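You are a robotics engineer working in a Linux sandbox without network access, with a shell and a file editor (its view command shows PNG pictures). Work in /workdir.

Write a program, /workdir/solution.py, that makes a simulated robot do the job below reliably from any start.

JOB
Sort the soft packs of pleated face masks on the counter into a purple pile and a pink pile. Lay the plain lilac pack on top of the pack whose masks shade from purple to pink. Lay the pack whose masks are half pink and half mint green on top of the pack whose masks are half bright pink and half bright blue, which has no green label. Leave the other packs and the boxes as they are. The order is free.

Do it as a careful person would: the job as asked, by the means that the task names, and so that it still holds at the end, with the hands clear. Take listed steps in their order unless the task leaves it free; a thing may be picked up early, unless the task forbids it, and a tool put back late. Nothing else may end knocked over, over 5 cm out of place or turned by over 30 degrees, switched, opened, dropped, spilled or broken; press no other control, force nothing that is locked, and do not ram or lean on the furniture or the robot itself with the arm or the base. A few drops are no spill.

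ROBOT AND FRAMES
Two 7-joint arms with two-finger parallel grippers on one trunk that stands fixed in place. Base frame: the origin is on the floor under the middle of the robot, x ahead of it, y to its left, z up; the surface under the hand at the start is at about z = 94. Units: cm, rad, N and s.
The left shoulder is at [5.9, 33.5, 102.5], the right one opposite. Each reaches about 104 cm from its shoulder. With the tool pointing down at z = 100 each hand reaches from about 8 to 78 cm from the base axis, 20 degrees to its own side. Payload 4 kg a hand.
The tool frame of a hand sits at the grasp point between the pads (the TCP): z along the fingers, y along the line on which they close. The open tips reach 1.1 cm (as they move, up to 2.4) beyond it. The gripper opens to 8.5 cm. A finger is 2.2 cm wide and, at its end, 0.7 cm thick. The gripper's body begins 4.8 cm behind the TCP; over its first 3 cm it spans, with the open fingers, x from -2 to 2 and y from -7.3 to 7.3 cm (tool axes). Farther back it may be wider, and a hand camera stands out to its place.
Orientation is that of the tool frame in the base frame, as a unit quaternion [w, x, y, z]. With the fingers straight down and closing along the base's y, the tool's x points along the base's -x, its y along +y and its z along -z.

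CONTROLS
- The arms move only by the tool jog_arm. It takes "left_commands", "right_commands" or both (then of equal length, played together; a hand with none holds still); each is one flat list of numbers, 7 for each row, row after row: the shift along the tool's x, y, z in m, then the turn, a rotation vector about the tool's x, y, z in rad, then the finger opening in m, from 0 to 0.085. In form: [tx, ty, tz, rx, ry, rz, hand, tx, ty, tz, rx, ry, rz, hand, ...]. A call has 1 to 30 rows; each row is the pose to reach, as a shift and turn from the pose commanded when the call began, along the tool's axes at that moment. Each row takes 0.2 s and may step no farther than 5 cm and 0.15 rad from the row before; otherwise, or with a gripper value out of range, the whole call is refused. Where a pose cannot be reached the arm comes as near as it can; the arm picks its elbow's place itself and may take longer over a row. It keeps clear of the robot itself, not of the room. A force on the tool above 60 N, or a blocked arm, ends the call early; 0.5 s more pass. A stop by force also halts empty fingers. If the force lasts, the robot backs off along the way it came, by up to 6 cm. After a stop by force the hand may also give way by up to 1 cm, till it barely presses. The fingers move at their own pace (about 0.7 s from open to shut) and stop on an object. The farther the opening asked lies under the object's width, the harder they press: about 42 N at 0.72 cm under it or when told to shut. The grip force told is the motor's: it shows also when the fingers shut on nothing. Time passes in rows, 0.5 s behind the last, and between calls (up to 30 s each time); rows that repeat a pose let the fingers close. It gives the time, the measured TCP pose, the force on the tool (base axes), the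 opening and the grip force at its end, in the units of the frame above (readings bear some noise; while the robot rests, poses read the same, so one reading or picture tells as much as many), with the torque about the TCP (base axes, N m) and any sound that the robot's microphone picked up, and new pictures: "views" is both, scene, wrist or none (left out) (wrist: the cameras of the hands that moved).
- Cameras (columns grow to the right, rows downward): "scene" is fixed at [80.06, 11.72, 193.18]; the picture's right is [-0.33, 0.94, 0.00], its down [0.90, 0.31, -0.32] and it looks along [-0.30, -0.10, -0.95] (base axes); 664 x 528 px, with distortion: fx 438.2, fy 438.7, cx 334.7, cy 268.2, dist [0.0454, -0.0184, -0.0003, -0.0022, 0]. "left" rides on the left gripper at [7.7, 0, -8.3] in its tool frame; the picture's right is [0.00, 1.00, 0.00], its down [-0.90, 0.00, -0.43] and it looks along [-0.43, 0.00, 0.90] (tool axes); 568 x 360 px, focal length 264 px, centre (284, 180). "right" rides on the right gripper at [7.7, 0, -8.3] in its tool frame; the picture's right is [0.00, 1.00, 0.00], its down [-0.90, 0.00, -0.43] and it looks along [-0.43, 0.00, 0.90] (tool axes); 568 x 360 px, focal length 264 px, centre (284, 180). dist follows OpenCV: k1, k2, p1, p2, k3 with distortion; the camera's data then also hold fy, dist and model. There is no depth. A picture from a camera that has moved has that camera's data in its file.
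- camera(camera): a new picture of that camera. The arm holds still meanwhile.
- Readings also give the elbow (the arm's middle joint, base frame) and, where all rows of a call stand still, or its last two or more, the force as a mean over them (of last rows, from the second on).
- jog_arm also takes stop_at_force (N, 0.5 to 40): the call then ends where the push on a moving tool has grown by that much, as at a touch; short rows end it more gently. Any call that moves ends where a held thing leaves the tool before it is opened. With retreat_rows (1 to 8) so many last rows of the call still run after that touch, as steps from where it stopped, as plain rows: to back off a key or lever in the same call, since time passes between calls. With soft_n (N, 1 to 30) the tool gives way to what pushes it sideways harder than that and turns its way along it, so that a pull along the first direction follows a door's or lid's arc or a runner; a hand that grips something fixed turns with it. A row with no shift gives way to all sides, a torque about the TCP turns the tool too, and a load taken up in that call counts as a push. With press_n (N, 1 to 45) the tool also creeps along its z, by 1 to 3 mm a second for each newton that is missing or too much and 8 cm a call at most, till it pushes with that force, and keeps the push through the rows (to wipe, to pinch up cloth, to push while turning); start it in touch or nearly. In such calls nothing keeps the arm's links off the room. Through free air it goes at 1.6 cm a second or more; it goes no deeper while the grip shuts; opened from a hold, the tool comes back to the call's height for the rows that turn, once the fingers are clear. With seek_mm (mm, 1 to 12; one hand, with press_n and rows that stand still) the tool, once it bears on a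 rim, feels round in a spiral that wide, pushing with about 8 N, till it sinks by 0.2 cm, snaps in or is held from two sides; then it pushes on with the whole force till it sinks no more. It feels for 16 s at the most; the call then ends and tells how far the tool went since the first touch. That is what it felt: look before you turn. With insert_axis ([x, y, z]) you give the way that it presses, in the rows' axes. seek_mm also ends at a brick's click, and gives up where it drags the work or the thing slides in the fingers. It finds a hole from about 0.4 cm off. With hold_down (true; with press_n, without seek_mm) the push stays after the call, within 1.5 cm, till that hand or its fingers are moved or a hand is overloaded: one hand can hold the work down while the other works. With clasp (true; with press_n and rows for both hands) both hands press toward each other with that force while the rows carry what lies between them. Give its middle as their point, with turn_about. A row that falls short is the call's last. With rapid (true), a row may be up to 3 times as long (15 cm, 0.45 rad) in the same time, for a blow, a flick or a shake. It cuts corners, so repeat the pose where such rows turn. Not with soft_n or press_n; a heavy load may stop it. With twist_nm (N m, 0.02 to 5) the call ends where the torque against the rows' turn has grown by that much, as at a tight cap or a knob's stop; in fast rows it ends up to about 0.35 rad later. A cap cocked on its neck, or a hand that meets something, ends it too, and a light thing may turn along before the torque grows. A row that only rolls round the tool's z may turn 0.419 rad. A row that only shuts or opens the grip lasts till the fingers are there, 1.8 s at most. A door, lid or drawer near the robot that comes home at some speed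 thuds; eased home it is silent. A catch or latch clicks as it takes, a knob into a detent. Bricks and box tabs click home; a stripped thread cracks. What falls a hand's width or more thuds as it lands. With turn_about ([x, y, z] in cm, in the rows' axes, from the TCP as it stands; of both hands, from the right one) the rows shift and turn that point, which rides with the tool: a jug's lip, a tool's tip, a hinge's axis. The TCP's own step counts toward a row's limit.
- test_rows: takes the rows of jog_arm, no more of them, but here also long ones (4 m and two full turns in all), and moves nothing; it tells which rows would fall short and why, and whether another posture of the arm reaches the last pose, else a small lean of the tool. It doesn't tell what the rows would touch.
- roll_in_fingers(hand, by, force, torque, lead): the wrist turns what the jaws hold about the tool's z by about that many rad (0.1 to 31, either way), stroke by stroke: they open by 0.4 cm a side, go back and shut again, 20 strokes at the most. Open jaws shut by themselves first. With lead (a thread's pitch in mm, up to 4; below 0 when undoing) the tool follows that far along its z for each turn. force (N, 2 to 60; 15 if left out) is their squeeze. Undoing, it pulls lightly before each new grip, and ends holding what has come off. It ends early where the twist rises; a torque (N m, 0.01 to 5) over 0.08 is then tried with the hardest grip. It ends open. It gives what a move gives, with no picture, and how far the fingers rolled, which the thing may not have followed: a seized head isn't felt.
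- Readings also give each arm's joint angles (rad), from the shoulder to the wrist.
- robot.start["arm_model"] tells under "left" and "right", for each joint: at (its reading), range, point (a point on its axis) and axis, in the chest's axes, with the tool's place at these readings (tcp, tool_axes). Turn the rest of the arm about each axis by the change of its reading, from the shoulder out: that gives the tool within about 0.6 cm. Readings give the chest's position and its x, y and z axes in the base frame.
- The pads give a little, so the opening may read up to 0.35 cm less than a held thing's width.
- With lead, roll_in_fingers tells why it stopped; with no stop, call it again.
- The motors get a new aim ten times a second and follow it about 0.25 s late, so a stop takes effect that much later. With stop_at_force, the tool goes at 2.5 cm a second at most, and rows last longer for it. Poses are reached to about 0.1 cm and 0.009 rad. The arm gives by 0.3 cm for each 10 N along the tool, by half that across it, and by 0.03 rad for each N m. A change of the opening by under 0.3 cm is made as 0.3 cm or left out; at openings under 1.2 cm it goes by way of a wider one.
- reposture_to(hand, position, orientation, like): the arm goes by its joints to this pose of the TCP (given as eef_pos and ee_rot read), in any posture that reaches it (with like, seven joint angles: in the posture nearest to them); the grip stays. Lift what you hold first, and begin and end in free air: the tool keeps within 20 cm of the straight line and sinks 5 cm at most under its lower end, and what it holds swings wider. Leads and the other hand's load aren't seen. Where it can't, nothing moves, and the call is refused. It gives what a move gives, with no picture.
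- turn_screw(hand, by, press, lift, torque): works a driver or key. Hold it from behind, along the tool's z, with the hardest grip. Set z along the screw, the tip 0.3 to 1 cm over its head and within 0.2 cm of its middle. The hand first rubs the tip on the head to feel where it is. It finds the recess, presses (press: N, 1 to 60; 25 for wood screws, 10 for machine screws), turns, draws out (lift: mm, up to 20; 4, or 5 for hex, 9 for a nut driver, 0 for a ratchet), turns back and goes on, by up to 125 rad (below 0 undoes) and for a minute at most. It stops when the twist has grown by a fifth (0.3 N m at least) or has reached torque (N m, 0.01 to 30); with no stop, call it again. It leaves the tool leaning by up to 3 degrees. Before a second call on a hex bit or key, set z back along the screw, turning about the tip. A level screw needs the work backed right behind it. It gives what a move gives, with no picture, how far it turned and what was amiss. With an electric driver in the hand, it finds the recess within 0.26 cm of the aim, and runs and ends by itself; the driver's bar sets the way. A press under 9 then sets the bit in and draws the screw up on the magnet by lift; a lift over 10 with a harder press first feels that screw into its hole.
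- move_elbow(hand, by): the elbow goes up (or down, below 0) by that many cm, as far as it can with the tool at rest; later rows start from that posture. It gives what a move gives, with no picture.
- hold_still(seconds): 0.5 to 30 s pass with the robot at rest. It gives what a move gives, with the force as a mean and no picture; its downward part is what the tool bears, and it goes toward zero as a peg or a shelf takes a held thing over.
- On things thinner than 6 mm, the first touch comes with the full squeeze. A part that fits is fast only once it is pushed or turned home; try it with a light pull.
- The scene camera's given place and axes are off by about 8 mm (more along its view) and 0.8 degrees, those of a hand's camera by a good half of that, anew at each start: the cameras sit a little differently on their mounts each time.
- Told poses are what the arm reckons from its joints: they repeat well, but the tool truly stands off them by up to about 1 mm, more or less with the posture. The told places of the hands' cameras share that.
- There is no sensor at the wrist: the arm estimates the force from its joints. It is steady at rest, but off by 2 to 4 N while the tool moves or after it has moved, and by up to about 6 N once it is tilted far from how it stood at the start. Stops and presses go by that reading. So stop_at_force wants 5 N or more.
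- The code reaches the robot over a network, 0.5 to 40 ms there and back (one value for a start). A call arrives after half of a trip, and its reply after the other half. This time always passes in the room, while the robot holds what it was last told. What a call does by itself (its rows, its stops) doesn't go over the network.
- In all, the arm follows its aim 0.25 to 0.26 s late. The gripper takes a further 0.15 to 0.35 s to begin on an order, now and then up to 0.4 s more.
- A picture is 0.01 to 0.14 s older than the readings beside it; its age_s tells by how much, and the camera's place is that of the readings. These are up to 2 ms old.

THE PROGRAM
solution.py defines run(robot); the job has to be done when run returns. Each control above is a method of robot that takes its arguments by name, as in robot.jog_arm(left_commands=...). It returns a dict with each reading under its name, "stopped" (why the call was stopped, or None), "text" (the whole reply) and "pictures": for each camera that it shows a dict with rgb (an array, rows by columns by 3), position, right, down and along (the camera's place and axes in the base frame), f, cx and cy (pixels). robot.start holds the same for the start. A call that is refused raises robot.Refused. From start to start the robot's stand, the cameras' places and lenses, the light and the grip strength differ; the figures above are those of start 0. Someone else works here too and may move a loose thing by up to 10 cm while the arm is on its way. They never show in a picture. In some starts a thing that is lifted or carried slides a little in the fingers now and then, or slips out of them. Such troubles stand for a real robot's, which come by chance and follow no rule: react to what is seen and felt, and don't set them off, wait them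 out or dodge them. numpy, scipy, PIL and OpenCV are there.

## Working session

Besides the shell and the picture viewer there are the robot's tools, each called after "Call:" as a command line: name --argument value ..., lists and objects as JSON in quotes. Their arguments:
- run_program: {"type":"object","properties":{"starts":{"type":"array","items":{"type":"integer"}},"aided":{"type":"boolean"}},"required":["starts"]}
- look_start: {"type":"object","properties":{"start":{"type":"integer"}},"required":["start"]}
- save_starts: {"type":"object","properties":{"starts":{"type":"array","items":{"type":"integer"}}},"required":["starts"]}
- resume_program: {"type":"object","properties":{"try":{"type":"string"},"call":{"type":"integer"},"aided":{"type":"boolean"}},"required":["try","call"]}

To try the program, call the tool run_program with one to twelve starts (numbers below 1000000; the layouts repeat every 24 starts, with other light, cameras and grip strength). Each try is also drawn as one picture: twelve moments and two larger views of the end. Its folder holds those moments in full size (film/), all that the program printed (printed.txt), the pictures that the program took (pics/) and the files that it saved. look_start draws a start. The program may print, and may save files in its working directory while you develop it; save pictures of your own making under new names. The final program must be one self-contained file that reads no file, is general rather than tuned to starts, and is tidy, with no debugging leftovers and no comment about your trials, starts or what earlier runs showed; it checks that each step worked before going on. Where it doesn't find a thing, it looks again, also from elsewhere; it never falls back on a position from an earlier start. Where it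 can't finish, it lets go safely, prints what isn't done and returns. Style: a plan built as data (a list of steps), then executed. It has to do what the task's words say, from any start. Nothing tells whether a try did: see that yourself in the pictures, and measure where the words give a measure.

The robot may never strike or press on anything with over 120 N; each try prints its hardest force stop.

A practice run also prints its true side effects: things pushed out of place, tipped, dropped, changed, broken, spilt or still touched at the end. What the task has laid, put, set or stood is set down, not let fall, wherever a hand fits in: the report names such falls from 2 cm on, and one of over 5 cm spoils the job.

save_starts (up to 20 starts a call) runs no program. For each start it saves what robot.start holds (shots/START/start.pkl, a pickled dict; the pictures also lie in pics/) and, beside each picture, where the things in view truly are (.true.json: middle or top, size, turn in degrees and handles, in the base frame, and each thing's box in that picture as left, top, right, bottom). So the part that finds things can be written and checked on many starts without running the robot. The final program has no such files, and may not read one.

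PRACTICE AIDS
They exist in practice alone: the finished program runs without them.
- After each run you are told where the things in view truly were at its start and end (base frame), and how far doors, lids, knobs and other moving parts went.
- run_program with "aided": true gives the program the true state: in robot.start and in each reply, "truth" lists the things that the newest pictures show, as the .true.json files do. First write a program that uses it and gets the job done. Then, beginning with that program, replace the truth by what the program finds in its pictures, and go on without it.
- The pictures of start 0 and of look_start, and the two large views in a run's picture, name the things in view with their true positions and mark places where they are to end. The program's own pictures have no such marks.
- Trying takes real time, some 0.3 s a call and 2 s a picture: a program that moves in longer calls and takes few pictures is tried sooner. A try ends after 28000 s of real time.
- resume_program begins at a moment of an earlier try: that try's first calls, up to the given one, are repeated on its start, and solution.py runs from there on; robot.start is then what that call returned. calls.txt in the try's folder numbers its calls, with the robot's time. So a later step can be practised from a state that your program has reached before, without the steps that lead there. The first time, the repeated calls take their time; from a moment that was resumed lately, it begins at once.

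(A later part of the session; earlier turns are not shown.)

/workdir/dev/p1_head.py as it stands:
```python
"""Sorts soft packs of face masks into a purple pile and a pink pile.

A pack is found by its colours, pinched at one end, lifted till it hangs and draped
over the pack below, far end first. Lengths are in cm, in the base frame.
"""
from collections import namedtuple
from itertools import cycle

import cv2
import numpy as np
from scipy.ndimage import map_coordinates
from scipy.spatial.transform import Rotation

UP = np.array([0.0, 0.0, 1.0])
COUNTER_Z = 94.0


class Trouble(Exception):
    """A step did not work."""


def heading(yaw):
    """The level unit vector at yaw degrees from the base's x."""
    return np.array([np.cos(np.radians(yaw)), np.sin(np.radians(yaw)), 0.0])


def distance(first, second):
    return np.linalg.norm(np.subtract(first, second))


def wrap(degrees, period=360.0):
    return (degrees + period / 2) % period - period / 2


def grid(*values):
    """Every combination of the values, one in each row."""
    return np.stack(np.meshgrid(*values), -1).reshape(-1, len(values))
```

```bash
cd /workdir/dev; ls; wc -l p1_head* p2_arm* p3_vision* p4_task*; cat build.sh
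```

```text
am.py
bt.py
build.sh
bv.py
cam.py
crop.py
cs.py
dbg.py
ds.py
e1.py
e2.py
e3.py
e4.py
e5.py
e6.py
ed.py
fake.py
fc.py
fc2.py
ff.py
ff2.py
ff3.py
gf.py
kin.py
ks.py
ks2.py
ks3.py
ks4.py
ks5.py
ks6.py
ks7.py
ks8.py
lg.py
lib.py
ls.py
lt.py
ly.py
m0.png
m1.png
m2.png
m3.png
mont.py
op.py
p1_head.py
p2_arm.py
p2_arm_old.py
p2_v39.py
p2_v41.py
p2_v51.py
p3_stub.py
p3_vision.py
p4_old.py
p4_task.py
p4_v39.py
p4_v41.py
p4_v51.py
pm.py
pz.py
rs.py
sc.py
scan.py
simik.py
sm.py
t1.py
t2.py
t3.py
tex.py
tk.py
v.png
v.py
vt.py
vt2.py
vt3.py
x1.py
x2.py
x3.py
x4.py
xa.py
xb.py
xc.py
xd.py
xe.py
   37 p1_head.py
  266 p2_arm.py
  234 p2_arm_old.py
  194 p3_vision.py
  429 p4_task.py
 1160 total
cd /workdir; cat dev/p1_head.py dev/p3_vision.py dev/p2_arm.py dev/p4_task.py "$@" > solution.py; python3 -m py_compile solution.py
```

```bash
cd /workdir/dev; cat p1_head.py p3_vision.py 2>/dev/null || cat p1_head p3_vision
```

```text
"""Sorts soft packs of face masks into a purple pile and a pink pile.

A pack is found by its colours, pinched at one end, lifted till it hangs and draped
over the pack below, far end first. Lengths are in cm, in the base frame.
"""
from collections import namedtuple
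from itertools import cycle

import cv2
import numpy as np
from scipy.ndimage import map_coordinates
from scipy.spatial.transform import Rotation

UP = np.array([0.0, 0.0, 1.0])
COUNTER_Z = 94.0


class Trouble(Exception):
    """A step did not work."""


def heading(yaw):
    """The level unit vector at yaw degrees from the base's x."""
    return np.array([np.cos(np.radians(yaw)), np.sin(np.radians(yaw)), 0.0])


def distance(first, second):
    return np.linalg.norm(np.subtract(first, second))


def wrap(degrees, period=360.0):
    return (degrees + period / 2) % period - period / 2


def grid(*values):
    """Every combination of the values, one in each row."""
    return np.stack(np.meshgrid(*values), -1).reshape(-1, len(values))


# ---------------------------------------------------------------------------- cameras

# How much more purple than green, and how much more blue than red (log ratios), with leeways.
Colour = namedtuple("Colour", "purple blue purple_leeway blue_leeway")


class Camera:
    def __init__(self, picture, shift=0.0):
        self.position = np.array(picture["position"]) + shift
        self.axes = np.array([picture["right"], picture["down"], picture["along"]])
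        self.focal, self.centre = picture["f"], (picture["cx"], picture["cy"])

    def project(self, points):
        """The column, the row and the depth of each point."""
        x, y, depth = np.moveaxis((points - self.position) @ self.axes.T, -1, 0)
        scale = self.focal / np.maximum(depth, 0.01)
        return self.centre[0] + scale * x, self.centre[1] + scale * y, depth

    def sample(self, image, points):
        """The image's value where each point shows; 0 outside the picture."""
        column, row, _ = self.project(points)
        return map_coordinates(image, [row, column], order=1)


def mount_error(picture, tool):
    """How far a hand's camera sits off its told place (tool axes), by its view of the fingers.

    The wide open fingers each show a light rim, with dark faces beside and behind it.
    """
    inner, outer, back = 4.42, 4.92, -2.65
    marks = []
    for side in (-1, 1):
        marks += [((1.1, side * inner, z), (0, side, 0)) for z in np.linspace(-2.5, 0.7, 12)]
        marks += [((1.1, side * outer, z), (0, -side, 0)) for z in np.linspace(-2.5, -0.4, 8)]
        marks += [((1.1, side * y, back), (0, 0, 1)) for y in np.linspace(4.48, 4.86, 10)]
    edges, inward = np.array(marks).transpose(1, 0, 2)
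    camera = Camera(picture)
    light = np.log(cv2.GaussianBlur(picture["rgb"].mean(2), (0, 0), 0.8) + 10)
    error = np.zeros(3)
    for span, count, gap, full in ((1.8, 33, 0.1, 0.25), (0.15, 15, 0.05, 1.0)):
        errors = error + grid(*[np.linspace(-span, span, count)] * 3)
        rim, beside = (camera.sample(light, tool.point + (points - errors[:, None]) @ tool.axes.T)
                       for points in (edges + gap * inward, edges - gap * inward))
        error = errors[np.tanh((rim - beside) / full).mean(1).argmax()]
    return error


class View(Camera):
    """A picture as evidence for colours: 1 where one shows, -1 where not, 0 where it is hidden."""

    def __init__(self, picture, shift, blockers):
        super().__init__(picture, shift)
        rgb = picture["rgb"].astype(np.float32)
        red, green, blue = np.moveaxis(np.log(cv2.GaussianBlur(rgb, (0, 0), 1.0) + 1), 2, 0)
        purple = (red + blue) / 2 - green
        self.purple, self.blue = purple - np.median(purple), blue - red
        light = rgb.mean(2)
        self.lit = np.clip((light / np.percentile(light, 98) - 0.15) / 0.2, 0, 1)
        self.free = np.ones(light.shape, np.uint8)
        for point, radius in blockers:
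            column, row, depth = self.project(point)
            if depth > 2 * radius:
                size = round(self.focal * radius / depth)
                cv2.circle(self.free, (round(column), round(row)), size, 0, -1)

    def evidence(self, colour):
        miss = (((self.purple - colour.purple) / colour.purple_leeway) ** 2
                + ((self.blue - colour.blue) / colour.blue_leeway) ** 2)
        return (2 * self.lit / (1 + miss ** 3) - 1) * self.free


# ---------------------------------------------------------------------------- packs

PACK_HALF = 12.5                # from a pack's middle to its foot, and to the end of its clear flap
PACK_THICK = 1.1
MASKS = (-11.2, 6.8)            # where the masks begin and end, from the middle toward the flap
MASKS_HALF_WIDTH = 4.9
OVERHANG = 8.5                  # the length at the foot that may bend over an edge
GOOD_MATCH, FAIR_MATCH = 0.42, 0.28

Kind = namedtuple("Kind", "name bands rim", defaults=[0.0])     # rim: colour that shows round the edge
Band = namedtuple("Band", "colour right left")
PINK = Colour(0.31, 0.07, 0.12, 0.27)
LILAC = Kind("lilac", [Band(Colour(0.11, 0.36, 0.065, 0.27), -5, 5)], rim=0.7)
PURPLE_PINK = Kind("purple and pink", [Band(Colour(0.24, 0.52, 0.075, 0.27), -5, 0),
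                                       Band(PINK, 2.8, 5)])
PINK_MINT = Kind("pink and green", [Band(PINK, -5, -1.3),
                                    Band(Colour(-0.24, 0.47, 0.13, 0.35), 1.5, 5)])
PINK_BLUE = Kind("pink and blue", [Band(PINK, -5, -1),
                                   Band(Colour(-0.06, 1.0, 0.14, 0.35), 1.8, 5)])


class Pack(namedtuple("Pack", "x y z yaw slope lean bend")):
    """A lying pack: the middle of its top, its way from foot to flap, its rise along that way
    and to the left, and by how many rad its foot hangs down."""

    def at(self, along, across=0.0):
        """A point of the top; with arrays for the fields or the arguments, many points."""
        free = np.maximum(0, OVERHANG - PACK_HALF - along)
        half = self.bend * free / OVERHANG / 2
        chord = free * np.sinc(half / np.pi)
        along = along + free - chord * np.cos(half)
        cos, sin = np.cos(np.radians(self.yaw)), np.sin(np.radians(self.yaw))
        height = self.slope * along + self.lean * across - chord * np.sin(half)
        return np.stack([self.x + cos * along - sin * across,
                         self.y + sin * along + cos * across, self.z + height], -1)


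class Matcher:
    """Rates how well packs of one kind, many at once, agree with some views."""

    def __init__(self, kind, views, worst_band_weight=0.5):
        self.kind, self.worst_band_weight = kind, worst_band_weight
        self.maps = [[(view, view.evidence(band.colour)) for view in views] for band in kind.bands]

    def probes(self, spacing=0.6, gaps=(0.15, 0.8, 0.4, 1.5), up_to=PACK_HALF):
        """For each band: places on either side of the masks' outline, and 1 within, -1 without."""
        side = MASKS_HALF_WIDTH
        outline = [(along, way * side, 0, -way) for way in (-1, 1)
                   for along in np.arange(MASKS[0] + 0.8, MASKS[1] - 0.5, spacing)]
        outline += [(end, across, -np.sign(end), 0) for end in MASKS
                    for across in np.linspace(0.8 - side, side - 0.8, round(14 / spacing))]
        probes = np.array([(along + sign * gap * forward, across + sign * gap * left, sign, across)
                           for (along, across, forward, left), gap in zip(outline, cycle(gaps))
                           for sign in (1, -1) if along < up_to])
        return [probes[(probes[:, 3] >= band.right) & (probes[:, 3] <= band.left), :3].T
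                for band in self.kind.bands]

    def agreement(self, packs, probes):
        """By view and pack: 1 for a perfect match and 0 for none."""
        many = Pack(*packs.T[..., None])
        bands = []
        for maps, (along, across, sign) in zip(self.maps, probes):
            points = many.at(along, across)
            bands.append([view.sample(image, points) @ sign / len(sign) for view, image in maps])
        mean = np.mean(bands, 0)
        return mean + self.worst_band_weight * (np.min(bands, 0) - mean)

    def rate(self, packs, probes):
        """The agreement with all views, less a little for tilting, sagging or curling up."""
        slope, lean, bend = packs[:, 4:].T
        oddness = slope ** 2 + lean ** 2 + np.maximum(bend / 4, -bend) ** 2
        return self.agreement(packs, probes).mean(0) - 0.2 * oddness

    def improve(self, seeds, spread, probes):
        """The best pack that differential evolution breeds, and each view's agreement with it."""
        random, size = np.random.default_rng(0), 70
        packs = random.normal(np.resize(seeds, (size, 7)), spread)
        ratings = self.rate(packs, probes)
        for _ in range(60):
            good = packs[random.choice(np.argsort(-ratings)[:size // 6], size)]
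            steps = good - packs + random.permutation(packs) - random.permutation(packs)
            trials = packs + random.uniform(0.4, 0.9, (size, 1)) * steps
            trial_ratings = self.rate(trials, probes)
            better = trial_ratings > ratings
            packs[better], ratings[better] = trials[better], trial_ratings[better]
        best = packs[ratings.argmax()]
        return Pack(*best), self.agreement(best[None], probes)[:, 0]


def find_pack(kind, views, expected=None):
    """Searches the whole counter for a lying pack; gives it, or None.

    A pack of one colour looks alike from both ends: its flap is taken to point the expected
    way, or else away from the robot.
    """
    matcher = Matcher(kind, views)
    turns = np.arange(-180, 180, 20) if len(kind.bands) > 1 else np.arange(-80, 90, 20)
    seeds = grid(np.arange(18, 95, 3), np.arange(-60, 61, 3), COUNTER_Z + np.array([2, 5, 8]),
                 turns + (expected.yaw if expected else 0), 0, 0, 0)
    seeds = seeds[np.argsort(-matcher.rate(seeds, matcher.probes(5.0, [1.8])))[:12]]
    if expected:
        seeds[-3:] = expected
    seeds[:, 3] = seeds[0, 3] + wrap(seeds[:, 3] - seeds[0, 3])
    pack, agreement = matcher.improve(seeds, (1, 1, 1, 6, 0.08, 0.08, 0.3), matcher.probes())
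    return pack if agreement.max() > GOOD_MATCH and pack.z < COUNTER_Z + 12 else None


def track_pack(kind, views, pack):
    """Finds a pack that is near where it was, as high and as tilted; gives it, or None."""
    matcher = Matcher(kind, views)
    pack, agreement = matcher.improve(pack, (3, 3, 0, 8, 0, 0, 0), matcher.probes())
    return pack if agreement.max() > GOOD_MATCH else None


def fit_foot(kind, views, pack):
    """Shifts a pack till its foot fits all of some close views; gives it, or None."""
    matcher = Matcher(kind, views, worst_band_weight=0)
    probes = matcher.probes(0.2, [0.06, 0.3, 0.15, 0.7], MASKS[0] + 4)
    pack, agreement = matcher.improve(pack, (0.4, 0.4, 0.5, 0, 0, 0.04, 0), probes)
    fits = agreement.mean() > GOOD_MATCH and agreement.min() > FAIR_MATCH
    return Pack(*pack.at(kind.rim), *pack[3:]) if fits else None
```

```bash
cd /workdir/dev; cat p2_arm.py
```

```text
# ---------------------------------------------------------------------------- arms

SIDE = {"left": 1, "right": -1}
MAST = np.array([-3.4, 0.0])    # the robot's own mast, between the shoulders
GIRTH = np.array([8.5] * 14 + [3.0])    # room kept round each point of an arm's spine
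FINGER_BALLS = [(0.4, 0.5, 1.0), (0.5, 1.7, 1.2), (0.8, 3, 1.5), (1.5, 5, 2.2)]   # out, back, radius
WIDE_OPEN = 8.5
HOLDING = 1.0                   # an opening under this holds a pack
MAX_ROWS = 30

Pose = namedtuple("Pose", "point axes opening")
Choice = namedtuple("Choice", "merit number angles")


def tip_reach(opening):
    """How far the fingertips stand out beyond the TCP."""
    return 2.4 - 1.3 * (opening / WIDE_OPEN) ** 2


def raised(pose, rise):
    return pose._replace(point=pose.point + rise * UP)


def between(first, last, step, turn):
    """Evenly spaced poses after the first, up to the last."""
    spin = Rotation.from_matrix(first.axes.T @ last.axes).as_rotvec()
    shift, grip = last.point - first.point, last.opening - first.opening
    count = int(np.ceil(max(np.linalg.norm(shift) / step, np.linalg.norm(spin) / turn,
                            abs(grip) / 2 / step, 1)))
    return [Pose(first.point + part * shift,
                 first.axes @ Rotation.from_rotvec(part * spin).as_matrix(),
                 first.opening + part * grip)
            for part in np.arange(1, count + 1) / count]


def stack(paths):
    """The points and the tool's axes along some equally long paths."""
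    return (np.array([[pose.point for pose in path] for path in paths]),
            np.array([[pose.axes for pose in path] for path in paths]))


class Kinematics:
    """One arm's joints; every method works on many postures at once."""

    TURN_WEIGHT = 30.0

    def __init__(self, model, chest, chest_axes):
        self.rest = np.array(model["at"])
        self.low, self.high = np.array(model["range"]).T
        self.points = np.array(model["point"]) @ chest_axes + chest
        axes = np.array(model["axis"]) @ chest_axes
        self.axes = axes / np.linalg.norm(axes, axis=1, keepdims=True)
        self.tcp = np.array(model["tcp"]) @ chest_axes + chest
        self.tool = (np.array(model["tool_axes"]) @ chest_axes).T

    def forward(self, angles):
        """The TCP, the tool's axes, and a point on and the way of each joint's axis."""
        turn = np.tile(np.eye(3), (len(angles), 1, 1))
        shift = np.zeros((len(angles), 3))
        points, axes = [], []
        for point, axis, change in zip(self.points, self.axes, (angles - self.rest).T):
            points.append(turn @ point + shift)
            axes.append(turn @ axis)
            turn = turn @ Rotation.from_rotvec(change[:, None] * axis).as_matrix()
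            shift = points[-1] - turn @ point
        return turn @ self.tcp + shift, turn @ self.tool, np.stack(points, 1), np.stack(axes, 1)

    def solve(self, angles, point, tool, rounds):
        """Goes toward a pose by the least change of the joints; also gives what is missing."""
        for done in range(rounds + 1):
            tcp, now, points, axes = self.forward(angles)
            spin = Rotation.from_matrix(tool @ now.transpose(0, 2, 1)).as_rotvec()
            error = np.hstack([point - tcp, self.TURN_WEIGHT * spin])
            if done == rounds:
                return angles, np.linalg.norm(error, axis=1)
            slopes = np.dstack([np.cross(axes, tcp[:, None] - points), self.TURN_WEIGHT * axes])
            damped = slopes.transpose(0, 2, 1) @ slopes + 4 * np.eye(6)
            change = (slopes @ np.linalg.solve(damped, error[..., None]))[..., 0]
            change /= np.maximum(1, np.abs(change).max(1, keepdims=True) / 0.5)
            angles = np.clip(angles + change, self.low, self.high)

    def spine(self, angles):
        """Points along the middle of the arm, from the shoulder to the TCP."""
        tcp, _, points, _ = self.forward(angles)
        knots = [points[:, 1], points[:, 3], points[:, 5], tcp]
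        return np.stack([a + part * (b - a) for a, b in zip(knots, knots[1:])
                         for part in np.linspace(0, 1, 5)], 1)

    def room(self, angles, other_spine):
        """The least margin, in cm, to joint ends, dead centres, mast, counter and other arm."""
        spine = self.spine(angles)
        joints = np.minimum(angles - self.low, self.high - angles)
        joints[:, 3] *= 2.5
        dead_centre = np.minimum(np.hypot(angles[:, 1], np.cos(angles[:, 2])), np.abs(angles[:, 5]))
        apart = np.linalg.norm(spine[:, :, None] - other_spine, axis=3) - GIRTH - GIRTH[:, None]
        return np.minimum.reduce([
            12 * joints.min(1),
            8 * dead_centre,
            np.linalg.norm(spine[..., :2] - MAST, axis=2).min(1) - 9,
            np.linalg.norm(spine[:, 4, :2] - MAST, axis=1) - 16,
            spine[:, 4:10, 2].min(1) - (COUNTER_Z + 14),
            apart.min((1, 2))])


class Arm:
    """One arm: moves along poses in the base frame and looks through its hand's camera."""

    SEEDS = 1000
    LEAST_ROOM, AMPLE_ROOM = 0.5, 3.0

    def __init__(self, rig, name):
        self.rig, self.name = rig, name
        start = rig.readings
        self.joints = Kinematics(start["arm_model"][name], np.array(start["chest position"]),
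                                 np.array(start["chest axes"]))
        self.opening = min(self.reading("opening"), WIDE_OPEN)
        self.camera_error = mount_error(start["pictures"][name], self.pose)

    def reading(self, what):
        return self.rig.readings[f"{self.name}_{what}"]

    @property
    def other(self):
        return next(arm for arm in self.rig.arms if arm is not self)

    @property
    def angles(self):
        return np.array([self.reading("joint angles")])

    @property
    def pose(self):
        w, x, y, z = self.reading("ee_rot")
        axes = Rotation.from_quat([x, y, z, w]).as_matrix()
        return Pose(np.array(self.reading("eef_pos")), axes, self.opening)

    @property
    def spine(self):
        return self.joints.spine(self.angles)[0]

    @property
    def finger_balls(self):
        """Balls, as middle and radius, that cover the fingers."""
        point, axes, opening = self.pose
        return [(point + axes @ (0, side * (opening / 2 + out), tip_reach(opening) - back), radius)
                for side in (-1, 1) for out, back, radius in FINGER_BALLS]

    def view(self):
        self.rig.call("camera", camera=self.name)
        blockers = self.finger_balls + self.other.finger_balls
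        blockers += [(point, 6.0) for point in self.other.spine[:-1]]
        return View(self.rig.readings["pictures"][self.name], self.pose.axes @ self.camera_error,
                    blockers)

    def _room_along(self, angles, points, tools):
        """The least room of each posture on its way along its own path."""
        other = self.other.spine
        least = self.joints.room(angles, other)
        for leg in range(1, points.shape[1]):
            shift = points[:, leg] - points[:, leg - 1]
            spin = Rotation.from_matrix(
                tools[:, leg - 1].transpose(0, 2, 1) @ tools[:, leg]).as_rotvec()
            count = int(max(np.abs(shift).max() / 4, np.abs(spin).max() / 0.2)) + 1
            for part in np.arange(1, count + 1) / count:
                tool = tools[:, leg - 1] @ Rotation.from_rotvec(part * spin).as_matrix()
                angles, miss = self.joints.solve(angles, points[:, leg - 1] + part * shift, tool, 3)
                least = np.minimum(least, np.where(miss < 0.5, self.joints.room(angles, other), -9))
        return least

    def can_follow(self, path):
        """Whether the path can be run from the present posture."""
        verdict = self.rig.call("test_rows", **self._commands(path))
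        return f"{self.name} hand would fall short" not in verdict

    def _choices(self, paths, costs):
        """Postures from which one of the equally long paths can be run, the best first."""
        random = self.rig.random
        which = np.resize(np.arange(len(paths)), min(self.SEEDS, 200 * len(paths)))
        points, tools = (values[which] for values in stack(paths))
        seeds = 0.8 * random.uniform(self.joints.low, self.joints.high, (len(which), 7))
        seeds[:len(which) // 3] = (seeds[:len(which) // 3] + 3 * self.angles) / 4
        choices = []
        for spread in (0.3, 0.15, 0.0):
            angles, miss = self.joints.solve(seeds, points[:, 0], tools[:, 0], 20)
            found = np.flatnonzero(miss < 0.2)
            if not len(found):
                break
            angles, numbers = angles[found], which[found]
            room = self._room_along(angles, points[found], tools[found])
            merit = (np.minimum(room, self.AMPLE_ROOM) - 10 * (room < self.LEAST_ROOM)
                     - np.array(costs)[numbers] - 0.3 * np.abs(angles - self.angles).max(1))
            choices += [Choice(merit[i], numbers[i], angles[i])
                        for i in np.flatnonzero(room >= self.LEAST_ROOM)]
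            best = np.argsort(-merit)[:12]
            seeds = random.normal(angles[random.choice(best, len(which))], spread)
        return sorted(choices, key=lambda choice: -choice.merit)

    def begin(self, paths, costs=(0,)):
        """Goes through free air to the start of the best path; gives its number, or None."""
        refused = []
        for choice in self._choices(paths, costs):
            if len(refused) >= 6 or any(np.abs(choice.angles - old).max() < 0.7 for old in refused):
                continue
            pose = paths[choice.number][0]
            x, y, z, w = Rotation.from_matrix(pose.axes).as_quat().tolist()
            try:
                self.rig.call("reposture_to", hand=self.name, position=pose.point.tolist(),
                              orientation=[w, x, y, z], like=choice.angles.tolist())
            except Trouble:
                refused.append(choice.angles)
                continue
            self._check_arrival(pose)
            return choice.number
        return None

    def follow(self, path, step=3.0, turn=0.12, **options):
        """Runs straight from pose to pose, by at most step cm and turn rad a row."""
        poses = [self.pose]
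        for pose in path:
            poses += between(poses[-1], pose, step, turn)
        for first in range(1, len(poses), MAX_ROWS):
            if self.jog(poses[first:first + MAX_ROWS], **options):
                break
        self._check_arrival(poses[-1])

    def _commands(self, poses):
        base, rows = self.pose, []
        for pose in poses:
            rows += (base.axes.T @ (pose.point - base.point) / 100).tolist()
            rows += Rotation.from_matrix(base.axes.T @ pose.axes).as_rotvec().tolist()
            rows.append(float(np.clip(pose.opening / 100, 0, 0.085)))
        return {f"{self.name}_commands": rows}

    def jog(self, poses, **options):
        """Sends one row for each pose; gives why the call was stopped, if it was."""
        self.rig.call("jog_arm", **self._commands(poses), **options)
        self.opening = poses[-1].opening
        return self.rig.readings["stopped"]

    def _check_arrival(self, pose):
        if self.rig.readings["stopped"]:
            raise Trouble(f"the {self.name} arm stopped: {self.rig.readings['stopped']}")
        if np.linalg.norm(self.pose.point - pose.point) > 1.5:
            raise Trouble(f"the {self.name} arm fell short of its aim")


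class Rig:
    """The robot with its latest readings."""

    def __init__(self, robot):
        self.robot = robot
        self.readings = dict(robot.start)
        self.random = np.random.default_rng(0)
        self.arms = [Arm(self, name) for name in SIDE]

    def call(self, control, **arguments):
        try:
            reply = getattr(self.robot, control)(**arguments)
        except self.robot.Refused as refusal:
            raise Trouble(f"{control} was refused: {refusal}") from refusal
        self.readings.update(reply)
        return reply

    def views(self):
        return [arm.view() for arm in self.arms]
```

```bash
cd /workdir/dev; cat p4_task.py
```

```text
# ---------------------------------------------------------------------------- grips

def seen(pack, kind):
    if pack is None:
        raise Trouble(f"the {kind.name} pack cannot be made out")
    return pack


def pitched(yaw, pitch):
    """The way of fingers that point along yaw and pitch degrees down, and the way up from them."""
    cos, sin = np.cos(np.radians(pitch)), np.sin(np.radians(pitch))
    return cos * heading(yaw) - sin * UP, sin * heading(yaw) + cos * UP


class EdgeGrip(namedtuple("EdgeGrip", "pitch skew roll sweep")):
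    """Holds a pack by its overhanging foot, with one finger below and one above."""

    DEPTH = 2.9                 # how much of the pack lies between the pads
    PINCH = 0.5                 # the opening that holds it without crushing it
    # Rows of forward, up and pitch for the lower fingertip; on leaving also the opening.
    APPROACH = [(-4, 17), (1, 6.5), (-4, 5), (-4, -0.4), (-0.2, -0.4)]
    PEEL = [(4, 3, 40), (5, 7, 40), (8, 11, 36), (12, 15, 32), (16, 19, 26), (21, 25, 20)]
    DRAPE = [(15, 20, 16), (10.5, 17, 24), (6.5, 13.5, 32), (3.2, 9, 36), (1, 4.5, 38),
             (0, 1.7, 38)]
    LEAVE = [(-0.3, 1.4, 38, 3), (-1.3, 1.1, 54, 5), (-2.7, 0.1, 54, 5), (-5, 0.4, 54, 5),
             (-7, 18, 45, 5)]
    UNHOOK = [(1, 1.7, 36, 3), (1.6, 4.8, 21, 4), (-6, 4.5, 24, 4), (-7, 18, 35, 4)]

    @classmethod
    def choices(cls):
        """Every such grip, with its cost."""
        grips = map(cls._make, grid((35, 42, 50), (-20, -8, 0, 8, 20), (0, 180), (14.5, 22)))
        return {grip: 0.04 * grip.pitch + 0.25 * (abs(grip.skew) - grip.sweep) for grip in grips}

    def pose(self, point, yaw, pitch, opening=PINCH, depth=0.0):
        """Puts the lower pad, depth behind its tip, at a point of a pack that lies along yaw."""
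        along, closing = pitched(yaw, pitch)
        axes = np.column_stack([np.cross(closing, along), closing, along])
        axes = axes @ Rotation.from_euler("YZ", [self.skew, self.roll], degrees=True).as_matrix()
        point = point + depth * along + opening / 2 * closing - tip_reach(opening) * axes[:, 2]
        return Pose(point, axes, opening)

    def at_foot(self, pack, forward, up, opening=WIDE_OPEN):
        edge = pack.at(-PACK_HALF) - PACK_THICK / 2 * UP
        return self.pose(edge + forward * heading(pack.yaw) + up * UP, pack.yaw, self.pitch,
                         opening, self.DEPTH)

    def over(self, place, forward, up, pitch, opening=PINCH):
        """A pose relative to the spot where the pack is let go."""
        point = place.at(self.DEPTH - PACK_HALF) + forward * heading(place.yaw) + up * UP
        return self.pose(point, place.yaw, pitch, opening)

    def approach(self, pack):
        """Leads by a peek from above, with the fingers aside, to the grip round the foot."""
        hover, peek, *rest = [self.at_foot(pack, forward, up) for forward, up in self.APPROACH]
        return [hover, peek._replace(point=peek.point - 4 * peek.axes[:, 0]), *rest]

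    def lifting(self, pack):
        edge = pack._replace(bend=0).at(-PACK_HALF)
        return [self.pose(edge + forward * heading(pack.yaw) + up * UP, pack.yaw,
                          min(pitch, self.pitch)) for forward, up, pitch in self.PEEL]

    def laying(self, place):
        """Sweeps back, so that the flap trails as it lands, and swings the foot down about it."""
        spot, far = place.at(self.DEPTH - PACK_HALF), place.at(PACK_HALF)
        stretch = 1 + (far[2] - spot[2]) / self.DRAPE[0][1]
        return [self.over(place, forward, up * stretch, pitch)
                for forward, up, pitch in [(self.sweep, 25, 12)] + self.DRAPE]

    def leaving(self, place):
        return [self.over(place, *row) for row in self.LEAVE]

    def take(self, arm, kind, pack):
        """Measures the foot from two sides, slides the lower finger under it and shuts."""
        arm.follow(self.approach(pack)[1:2])
        views = [arm.view()]
        pack = seen(track_pack(kind, views + [arm.other.view()], pack), kind)
        arm.follow(self.approach(pack)[2:4], step=2.0)
        pack = seen(fit_foot(kind, views + [arm.view()], pack), kind)
        arm.follow(self.approach(pack)[4:], step=1.5)
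        level = pack._replace(bend=min(pack.bend, 0))
        shut = self.at_foot(level, 0.1, 2.5, self.PINCH)
        arm.follow([self.at_foot(level, -0.2, 0)] + [shut] * 4, step=0.3)
        return pack

    def release(self, arm, place, dragged, hooked=False):
        """Opens and draws the lower finger out from under the foot; gives whether it came free.

        The finger tips and sinks till the foot rests on the pile. A foot that still follows has
        hooked behind the pad, and is pinched and lifted again. Held higher on a flat finger, it
        rises off the pad, and the finger can be whisked away.
        """
        rows = self.UNHOOK if hooked else self.LEAVE
        opened, tipped, *sunk, out, above = [self.over(place, *row) for row in rows]
        arm.follow([opened] * 4 + [tipped], step=1.5, turn=0.07)
        if hooked:
            arm.follow([out, out], step=10.0, turn=0.3, rapid=True)
        else:
            if arm.jog(between(tipped, *sunk, 0.2, 0.1), stop_at_force=5):
                out = raised(out, arm.pose.point[2] + 0.8 - out.point[2])
            arm.follow([raised(arm.pose, out.point[2] - 0.3 - arm.pose.point[2]), out], step=0.4)
        back = rows[-2][0]
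        if dragged() < -0.75 * back:
            arm.follow([above], step=1.5)
            return True
        arm.follow([self.over(place, back, rows[-2][1] + 1, rows[-2][2])] * 4, step=0.3)
        lies = Pack(*(place.at(back) + PACK_THICK * UP), *place[3:])
        arm.follow(self.lifting(lies)[1:], step=1.5)
        return False


class TopGrip(namedtuple("TopGrip", "pitch turn")):
    """Pinches up a fold along the middle of a pack that has no room beneath its foot."""

    SPAN = 7.0
    MIDDLE = sum(MASKS) / 2

    @classmethod
    def choices(cls):
        """Every such grip, with its cost."""
        return {cls(pitch, end + skew): 0.04 * abs(pitch - 65) + 0.08 * abs(skew)
                for pitch, end, skew in grid((45, 55, 65, 80), (0, 180), (-20, 0, 20))}

    def pose(self, pack, up, opening=0.0):
        """Puts both fingertips, side by side, so far over the middle of the masks."""
        along, top = pitched(pack.yaw + self.turn, self.pitch - np.clip(up - 4, 0, 12))
        axes = np.column_stack([top, np.cross(along, top), along])
        point = pack.at(self.MIDDLE) + (up + 1.1 * top[2]) * UP
        return Pose(point - tip_reach(opening) * along, axes, opening)

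    def approach(self, pack):
        return [self.pose(pack, up, self.SPAN) for up in (18, 4, 1.2, -2)]

    def lifting(self, pack):
        return [self.pose(pack, up) for up in (4, 14, COUNTER_Z + 25 - pack.z)]

    def laying(self, place):
        return self.lifting(place)[::-1] + [self.pose(place, 1.0)]

    def leaving(self, place):
        return [self.pose(place, up, self.SPAN) for up in (1.4, 4, 18)]

    def take(self, arm, kind, pack):
        """Comes down till it touches, then shuts while it presses lightly."""
        _, low, near, deepest = self.approach(pack)
        arm.follow([low, near], step=2.0)
        arm.jog(between(near, deepest, 0.2, 0.1), stop_at_force=5)
        up = 1.2 + arm.pose.point[2] - near.point[2]
        shutting = [self.pose(pack, up, opening) for opening in np.linspace(self.SPAN, 0, 12)]
        arm.jog(shutting + shutting[-1:] * 2, press_n=7, insert_axis=(-UP @ near.axes).tolist())
        if arm.reading("opening") < 0.1:
            arm.follow([self.pose(pack, up + 1, self.SPAN)] * 4, step=0.5)
            raise Trouble(f"the fingers caught no fold of the {kind.name} pack")
        return pack

    def release(self, arm, place, dragged, hooked=False):
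        opened, *rising = self.leaving(place)
        arm.follow([opened] * 3, step=0.4)
        arm.follow(rising, step=1.5)
        return True


# ---------------------------------------------------------------------------- steps

HAND_CAMERA = np.array([7.7, 0.0, -8.3])
CLEAR_Z = COUNTER_Z + 23        # above this, a hand is in free air
# Pairs of places for the hands' cameras, each with the point that it looks at.
LOOKOUTS = [{"left": ((42, 48, 140), (56, 10, 97)), "right": ((42, -44, 140), (56, -3, 97))},
            {"left": ((48, 28, 144), (70, 14, 95)), "right": ((48, -28, 144), (70, -14, 95))},
            {"left": ((38, 45, 142), (38, 15, 95)), "right": ((38, -45, 142), (38, -15, 95))}]
NEAT = (2.2, 14)                # shift and turn within which a pack is let go without a new try
PILED = (5.0, 35)               # shift and turn within which two packs make a pile


class Pile:
    """One pack that goes on another, with what has been seen and decided about them."""

    def __init__(self, top_kind, bottom_kind):
        self.top_kind, self.bottom_kind = top_kind, bottom_kind
        self.top = self.bottom = self.arm = self.grip = self.aim = None
        self.done = False
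        self.failures = 0

    def __str__(self):
        return f"the {self.top_kind.name} pack on the {self.bottom_kind.name} pack"

    def place(self, yaw):
        """Where to lay the top pack, with its flap toward the end that is nearer to yaw.

        On a pack that leans, the place lies a little uphill, as the top pack settles downhill.
        """
        uphill = np.clip(5 * self.bottom.lean, -1, 1)
        pack = Pack(*self.bottom.at(0, uphill), *self.bottom[3:])._replace(bend=0)
        if abs(wrap(pack.yaw - yaw)) <= 90:
            return pack
        return pack._replace(yaw=wrap(pack.yaw + 180), slope=-pack.slope, lean=-pack.lean)

    def within(self, shift, turn):
        return (distance(self.top[:2], self.bottom[:2]) <= shift
                and abs(wrap(self.top.yaw - self.bottom.yaw, 180)) <= turn)


def lookout_pose(eye, point):
    """The pose in which a hand's camera looks from eye at point, over the fingers."""
    eye = np.array(eye, float)
    sight = (point - eye) / np.linalg.norm(point - eye)
    level = np.cross(sight, UP) / np.linalg.norm(np.cross(sight, UP))
    axes = np.column_stack([np.cross(level, sight), level, sight])
    axes = axes @ Rotation.from_euler("y", 11, degrees=True).as_matrix()
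    return Pose(eye - axes @ HAND_CAMERA, axes, WIDE_OPEN)


def go_to_lookout(arm, lookouts=LOOKOUTS[0]):
    """Backs the empty hand out, raises it and takes it to its lookout."""
    pose = lookout_pose(*lookouts[arm.name])
    point, axes, opening = arm.pose
    if np.linalg.norm(point - pose.point) < 2:
        return
    if point[2] < CLEAR_Z - 10:
        point = point - 5 * axes[:, 2]
        arm.jog(between(arm.pose, Pose(point, axes, max(opening, 4.0)), 1.5, 0.1))
    if point[2] < CLEAR_Z or opening < WIDE_OPEN:
        clear = raised(Pose(point, axes, WIDE_OPEN), max(0, CLEAR_Z - point[2]))
        arm.jog(between(arm.pose, clear, 3.0, 0.1))
    if arm.begin([[pose]]) is None:
        raise Trouble(f"the {arm.name} hand cannot reach its lookout")


def survey(rig, pile):
    """Finds both packs, if need be from several lookouts, and sees whether they are piled."""
    for lookouts in LOOKOUTS:
        for arm in sorted(rig.arms, key=lambda arm: arm is not pile.arm):
            go_to_lookout(arm, lookouts)
        views = rig.views()
        top = find_pack(pile.top_kind, views, pile.top)
        pile.top = top or pile.top
        covered = top and pile.bottom and pile.within(PACK_HALF, 90)
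        bottom = pile.bottom if covered else find_pack(pile.bottom_kind, views, pile.bottom)
        pile.bottom = bottom or pile.bottom
        pile.done = bool(covered) and pile.within(*PILED)
        if top and bottom:
            return
    missing = pile.bottom_kind if top else pile.top_kind
    raise Trouble(f"the {missing.name} pack is not to be seen from any lookout")


def choose_grip(rig, pile):
    """Picks a hand and a grip that can go the whole way, and takes the hand over the pack."""
    for arm in rig.arms:
        go_to_lookout(arm)
    top = pile.top
    overhangs = top.z > COUNTER_Z + 5.2 and top.at(-PACK_HALF)[2] > COUNTER_Z + 3.7
    outward = wrap(pile.bottom.yaw, 180)
    for style in (EdgeGrip, TopGrip) if overhangs and pile.failures < 4 else (TopGrip,):
        grips, costs = zip(*style.choices().items())
        for aim in (pile.place(outward), pile.place(outward + 180)):
            paths = [way_up(grip, top) + way_down(grip, aim) for grip in grips]
            for arm in sorted(rig.arms, key=lambda arm: -SIDE[arm.name] * top.y):
                number = arm.begin(paths, costs)
                if number is not None:
                    pile.arm, pile.grip, pile.aim = arm, grips[number], aim
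                    return
    raise Trouble(f"no hand can carry the {pile.top_kind.name} pack to its pile")


def way_up(grip, pack):
    return grip.approach(pack) + grip.lifting(pack)


def way_down(grip, place):
    return grip.laying(place) + grip.leaving(place)


def take(rig, pile):
    pile.top = seen(find_pack(pile.top_kind, rig.views(), pile.top), pile.top_kind)
    if not pile.arm.can_follow(way_up(pile.grip, pile.top) + way_down(pile.grip, pile.aim)):
        raise Trouble(f"the {pile.top_kind.name} pack is out of this grip's reach")
    pile.top = pile.grip.take(pile.arm, pile.top_kind, pile.top)


def lift(rig, pile):
    pile.arm.follow(pile.grip.lifting(pile.top), step=1.5)
    left = find_pack(pile.top_kind, [pile.arm.other.view()], pile.top)
    if left and distance(left[:3], pile.top[:3]) < 8:
        raise Trouble(f"the {pile.top_kind.name} pack did not come up with the hand")


def reachable_aim(pile):
    """The place on the lower pack or, if that is just out of reach, one that is near enough."""
    place = pile.place(pile.aim.yaw)
    offsets = grid((0, -1.5, -3), (0, -10, 10, -22, 22))
    for along, turn in offsets[np.argsort(np.abs(offsets) @ (1, 0.2))]:
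        aim = Pack(*place.at(along), place.yaw + turn, *place[4:])
        if pile.arm.can_follow(way_down(pile.grip, aim)):
            return aim
    raise Trouble(f"the {pile.bottom_kind.name} pack is out of this grip's reach")


def carry(rig, pile):
    """Takes the pack over its pile and looks where the lower pack lies now."""
    pile.arm.follow(pile.grip.laying(pile.aim)[:1], step=2.5, turn=0.07)
    for lookouts in LOOKOUTS:
        go_to_lookout(pile.arm.other, lookouts)
        views = rig.views()
        bottom = (track_pack(pile.bottom_kind, views, pile.bottom)
                  or find_pack(pile.bottom_kind, views, pile.bottom))
        if bottom:
            break
    go_to_lookout(pile.arm.other)
    pile.bottom = seen(bottom, pile.bottom_kind)
    pile.top = pile.aim = reachable_aim(pile)


def corrected(aim, lies, place, turn):
    """The aim, turned so far, that takes a pack to its place, if the last aim left it as it lies."""
    offset = np.array([aim.x - lies.x, aim.y - lies.y, 0.0])
    along, across = offset @ heading(place.yaw - turn), offset @ heading(place.yaw - turn + 90)
    return Pack(*place.at(along, across), aim.yaw + turn, *place[4:])


def look_at_laid(pile):
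    """Finds the top pack on its pile, with its foot raised by the hand; gives it, or None."""
    expected = pile.aim._replace(z=pile.aim.z + PACK_THICK, bend=-0.5)
    return track_pack(pile.top_kind, [pile.arm.other.view()], expected)


def lay(rig, pile):
    """Lays the pack down and looks at it; if it lies askew, lifts it and lays it anew."""
    arm, grip, place = pile.arm, pile.grip, pile.place(pile.aim.yaw)
    for tries_left in (2, 1, 0):
        laying = grip.laying(pile.aim)
        arm.follow(laying, step=1.2, turn=0.07)
        pile.top = seen(look_at_laid(pile), pile.top_kind)
        if pile.within(*NEAT) or not pile.within(8, 40) or not tries_left:
            return
        aims = [corrected(pile.aim, pile.top, place, share * wrap(place.yaw - pile.top.yaw))
                for share in (1, 0.5, 0)]
        aims = [aim for aim in aims if arm.can_follow(laying[::-1] + way_down(grip, aim))]
        if not aims:
            return
        arm.follow(laying[::-1], step=1.5)
        pile.aim = aims[0]


def let_go(rig, pile):
    def dragged():
        lies = look_at_laid(pile)
        return (pile.top.at(0) - lies.at(0)) @ heading(pile.aim.yaw) if lies else 0.0

    for hooked in (False, True, True):
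        if pile.grip.release(pile.arm, pile.aim, dragged, hooked):
            return
        lay(rig, pile)
    raise Trouble(f"the {pile.top_kind.name} pack clings to the fingers")


def inspect(rig, pile):
    survey(rig, pile)
    if not pile.done:
        raise Trouble(f"the {pile.top_kind.name} pack does not lie squarely on its pile")


def free_hand(pile):
    """After a failed step: sets down what the hand may still hold, before it opens."""
    arm = pile.arm
    if arm is None or arm.opening > HOLDING or "left the tool" in str(arm.rig.readings["stopped"]):
        return
    try:
        laying = pile.grip.laying(pile.aim)
        nearest = np.argmin([distance(pose.point, arm.pose.point) for pose in laying])
        if distance(laying[nearest].point, arm.pose.point) > 8:
            nearest = 0
            rise = max(0, laying[0].point[2] - arm.pose.point[2])
            arm.follow([raised(arm.pose, rise)], step=1.2)
        arm.follow(laying[nearest:], step=1.2, turn=0.07)
        pile.grip.release(arm, pile.aim, lambda: 0.0)
    except Trouble:
        now = arm.pose
        low = raised(now, COUNTER_Z + 3 - now.point[2])
        arm.jog(between(now, low, 2.0, 0.1), stop_at_force=6)
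        arm.follow([arm.pose._replace(opening=4.0)] * 4)


# ---------------------------------------------------------------------------- plan

Step = namedtuple("Step", "action pile")
MAX_FAILURES = 6


def make_plan(piles):
    actions = (survey, choose_grip, take, lift, carry, lay, let_go, inspect)
    plan = [Step(action, pile) for pile in piles for action in actions]
    return plan + [Step(inspect, pile) for pile in piles[:-1]]


def execute(rig, plan):
    """Runs the steps; after one that fails, begins that pile's steps again."""
    index = 0
    while index < len(plan):
        action, pile = plan[index]
        index += 1
        if pile.failures >= MAX_FAILURES or (pile.done and action is not inspect):
            continue
        try:
            action(rig, pile)
        except Trouble as trouble:
            print(f"{action.__name__} failed: {trouble}")
            pile.failures += 1
            index = plan.index(Step(survey, pile))
            attempt(free_hand, pile)


def attempt(action, subject):
    try:
        action(subject)
    except Trouble as trouble:
        print(f"{action.__name__} failed: {trouble}")


def run(robot):
    rig = Rig(robot)
    piles = [Pile(LILAC, PURPLE_PINK), Pile(PINK_MINT, PINK_BLUE)]
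    execute(rig, make_plan(piles))
    for arm in rig.arms:
        attempt(go_to_lookout, arm)
    for pile in piles:
        print(f"{'Done' if pile.done else 'NOT done'}: {pile}.")
```

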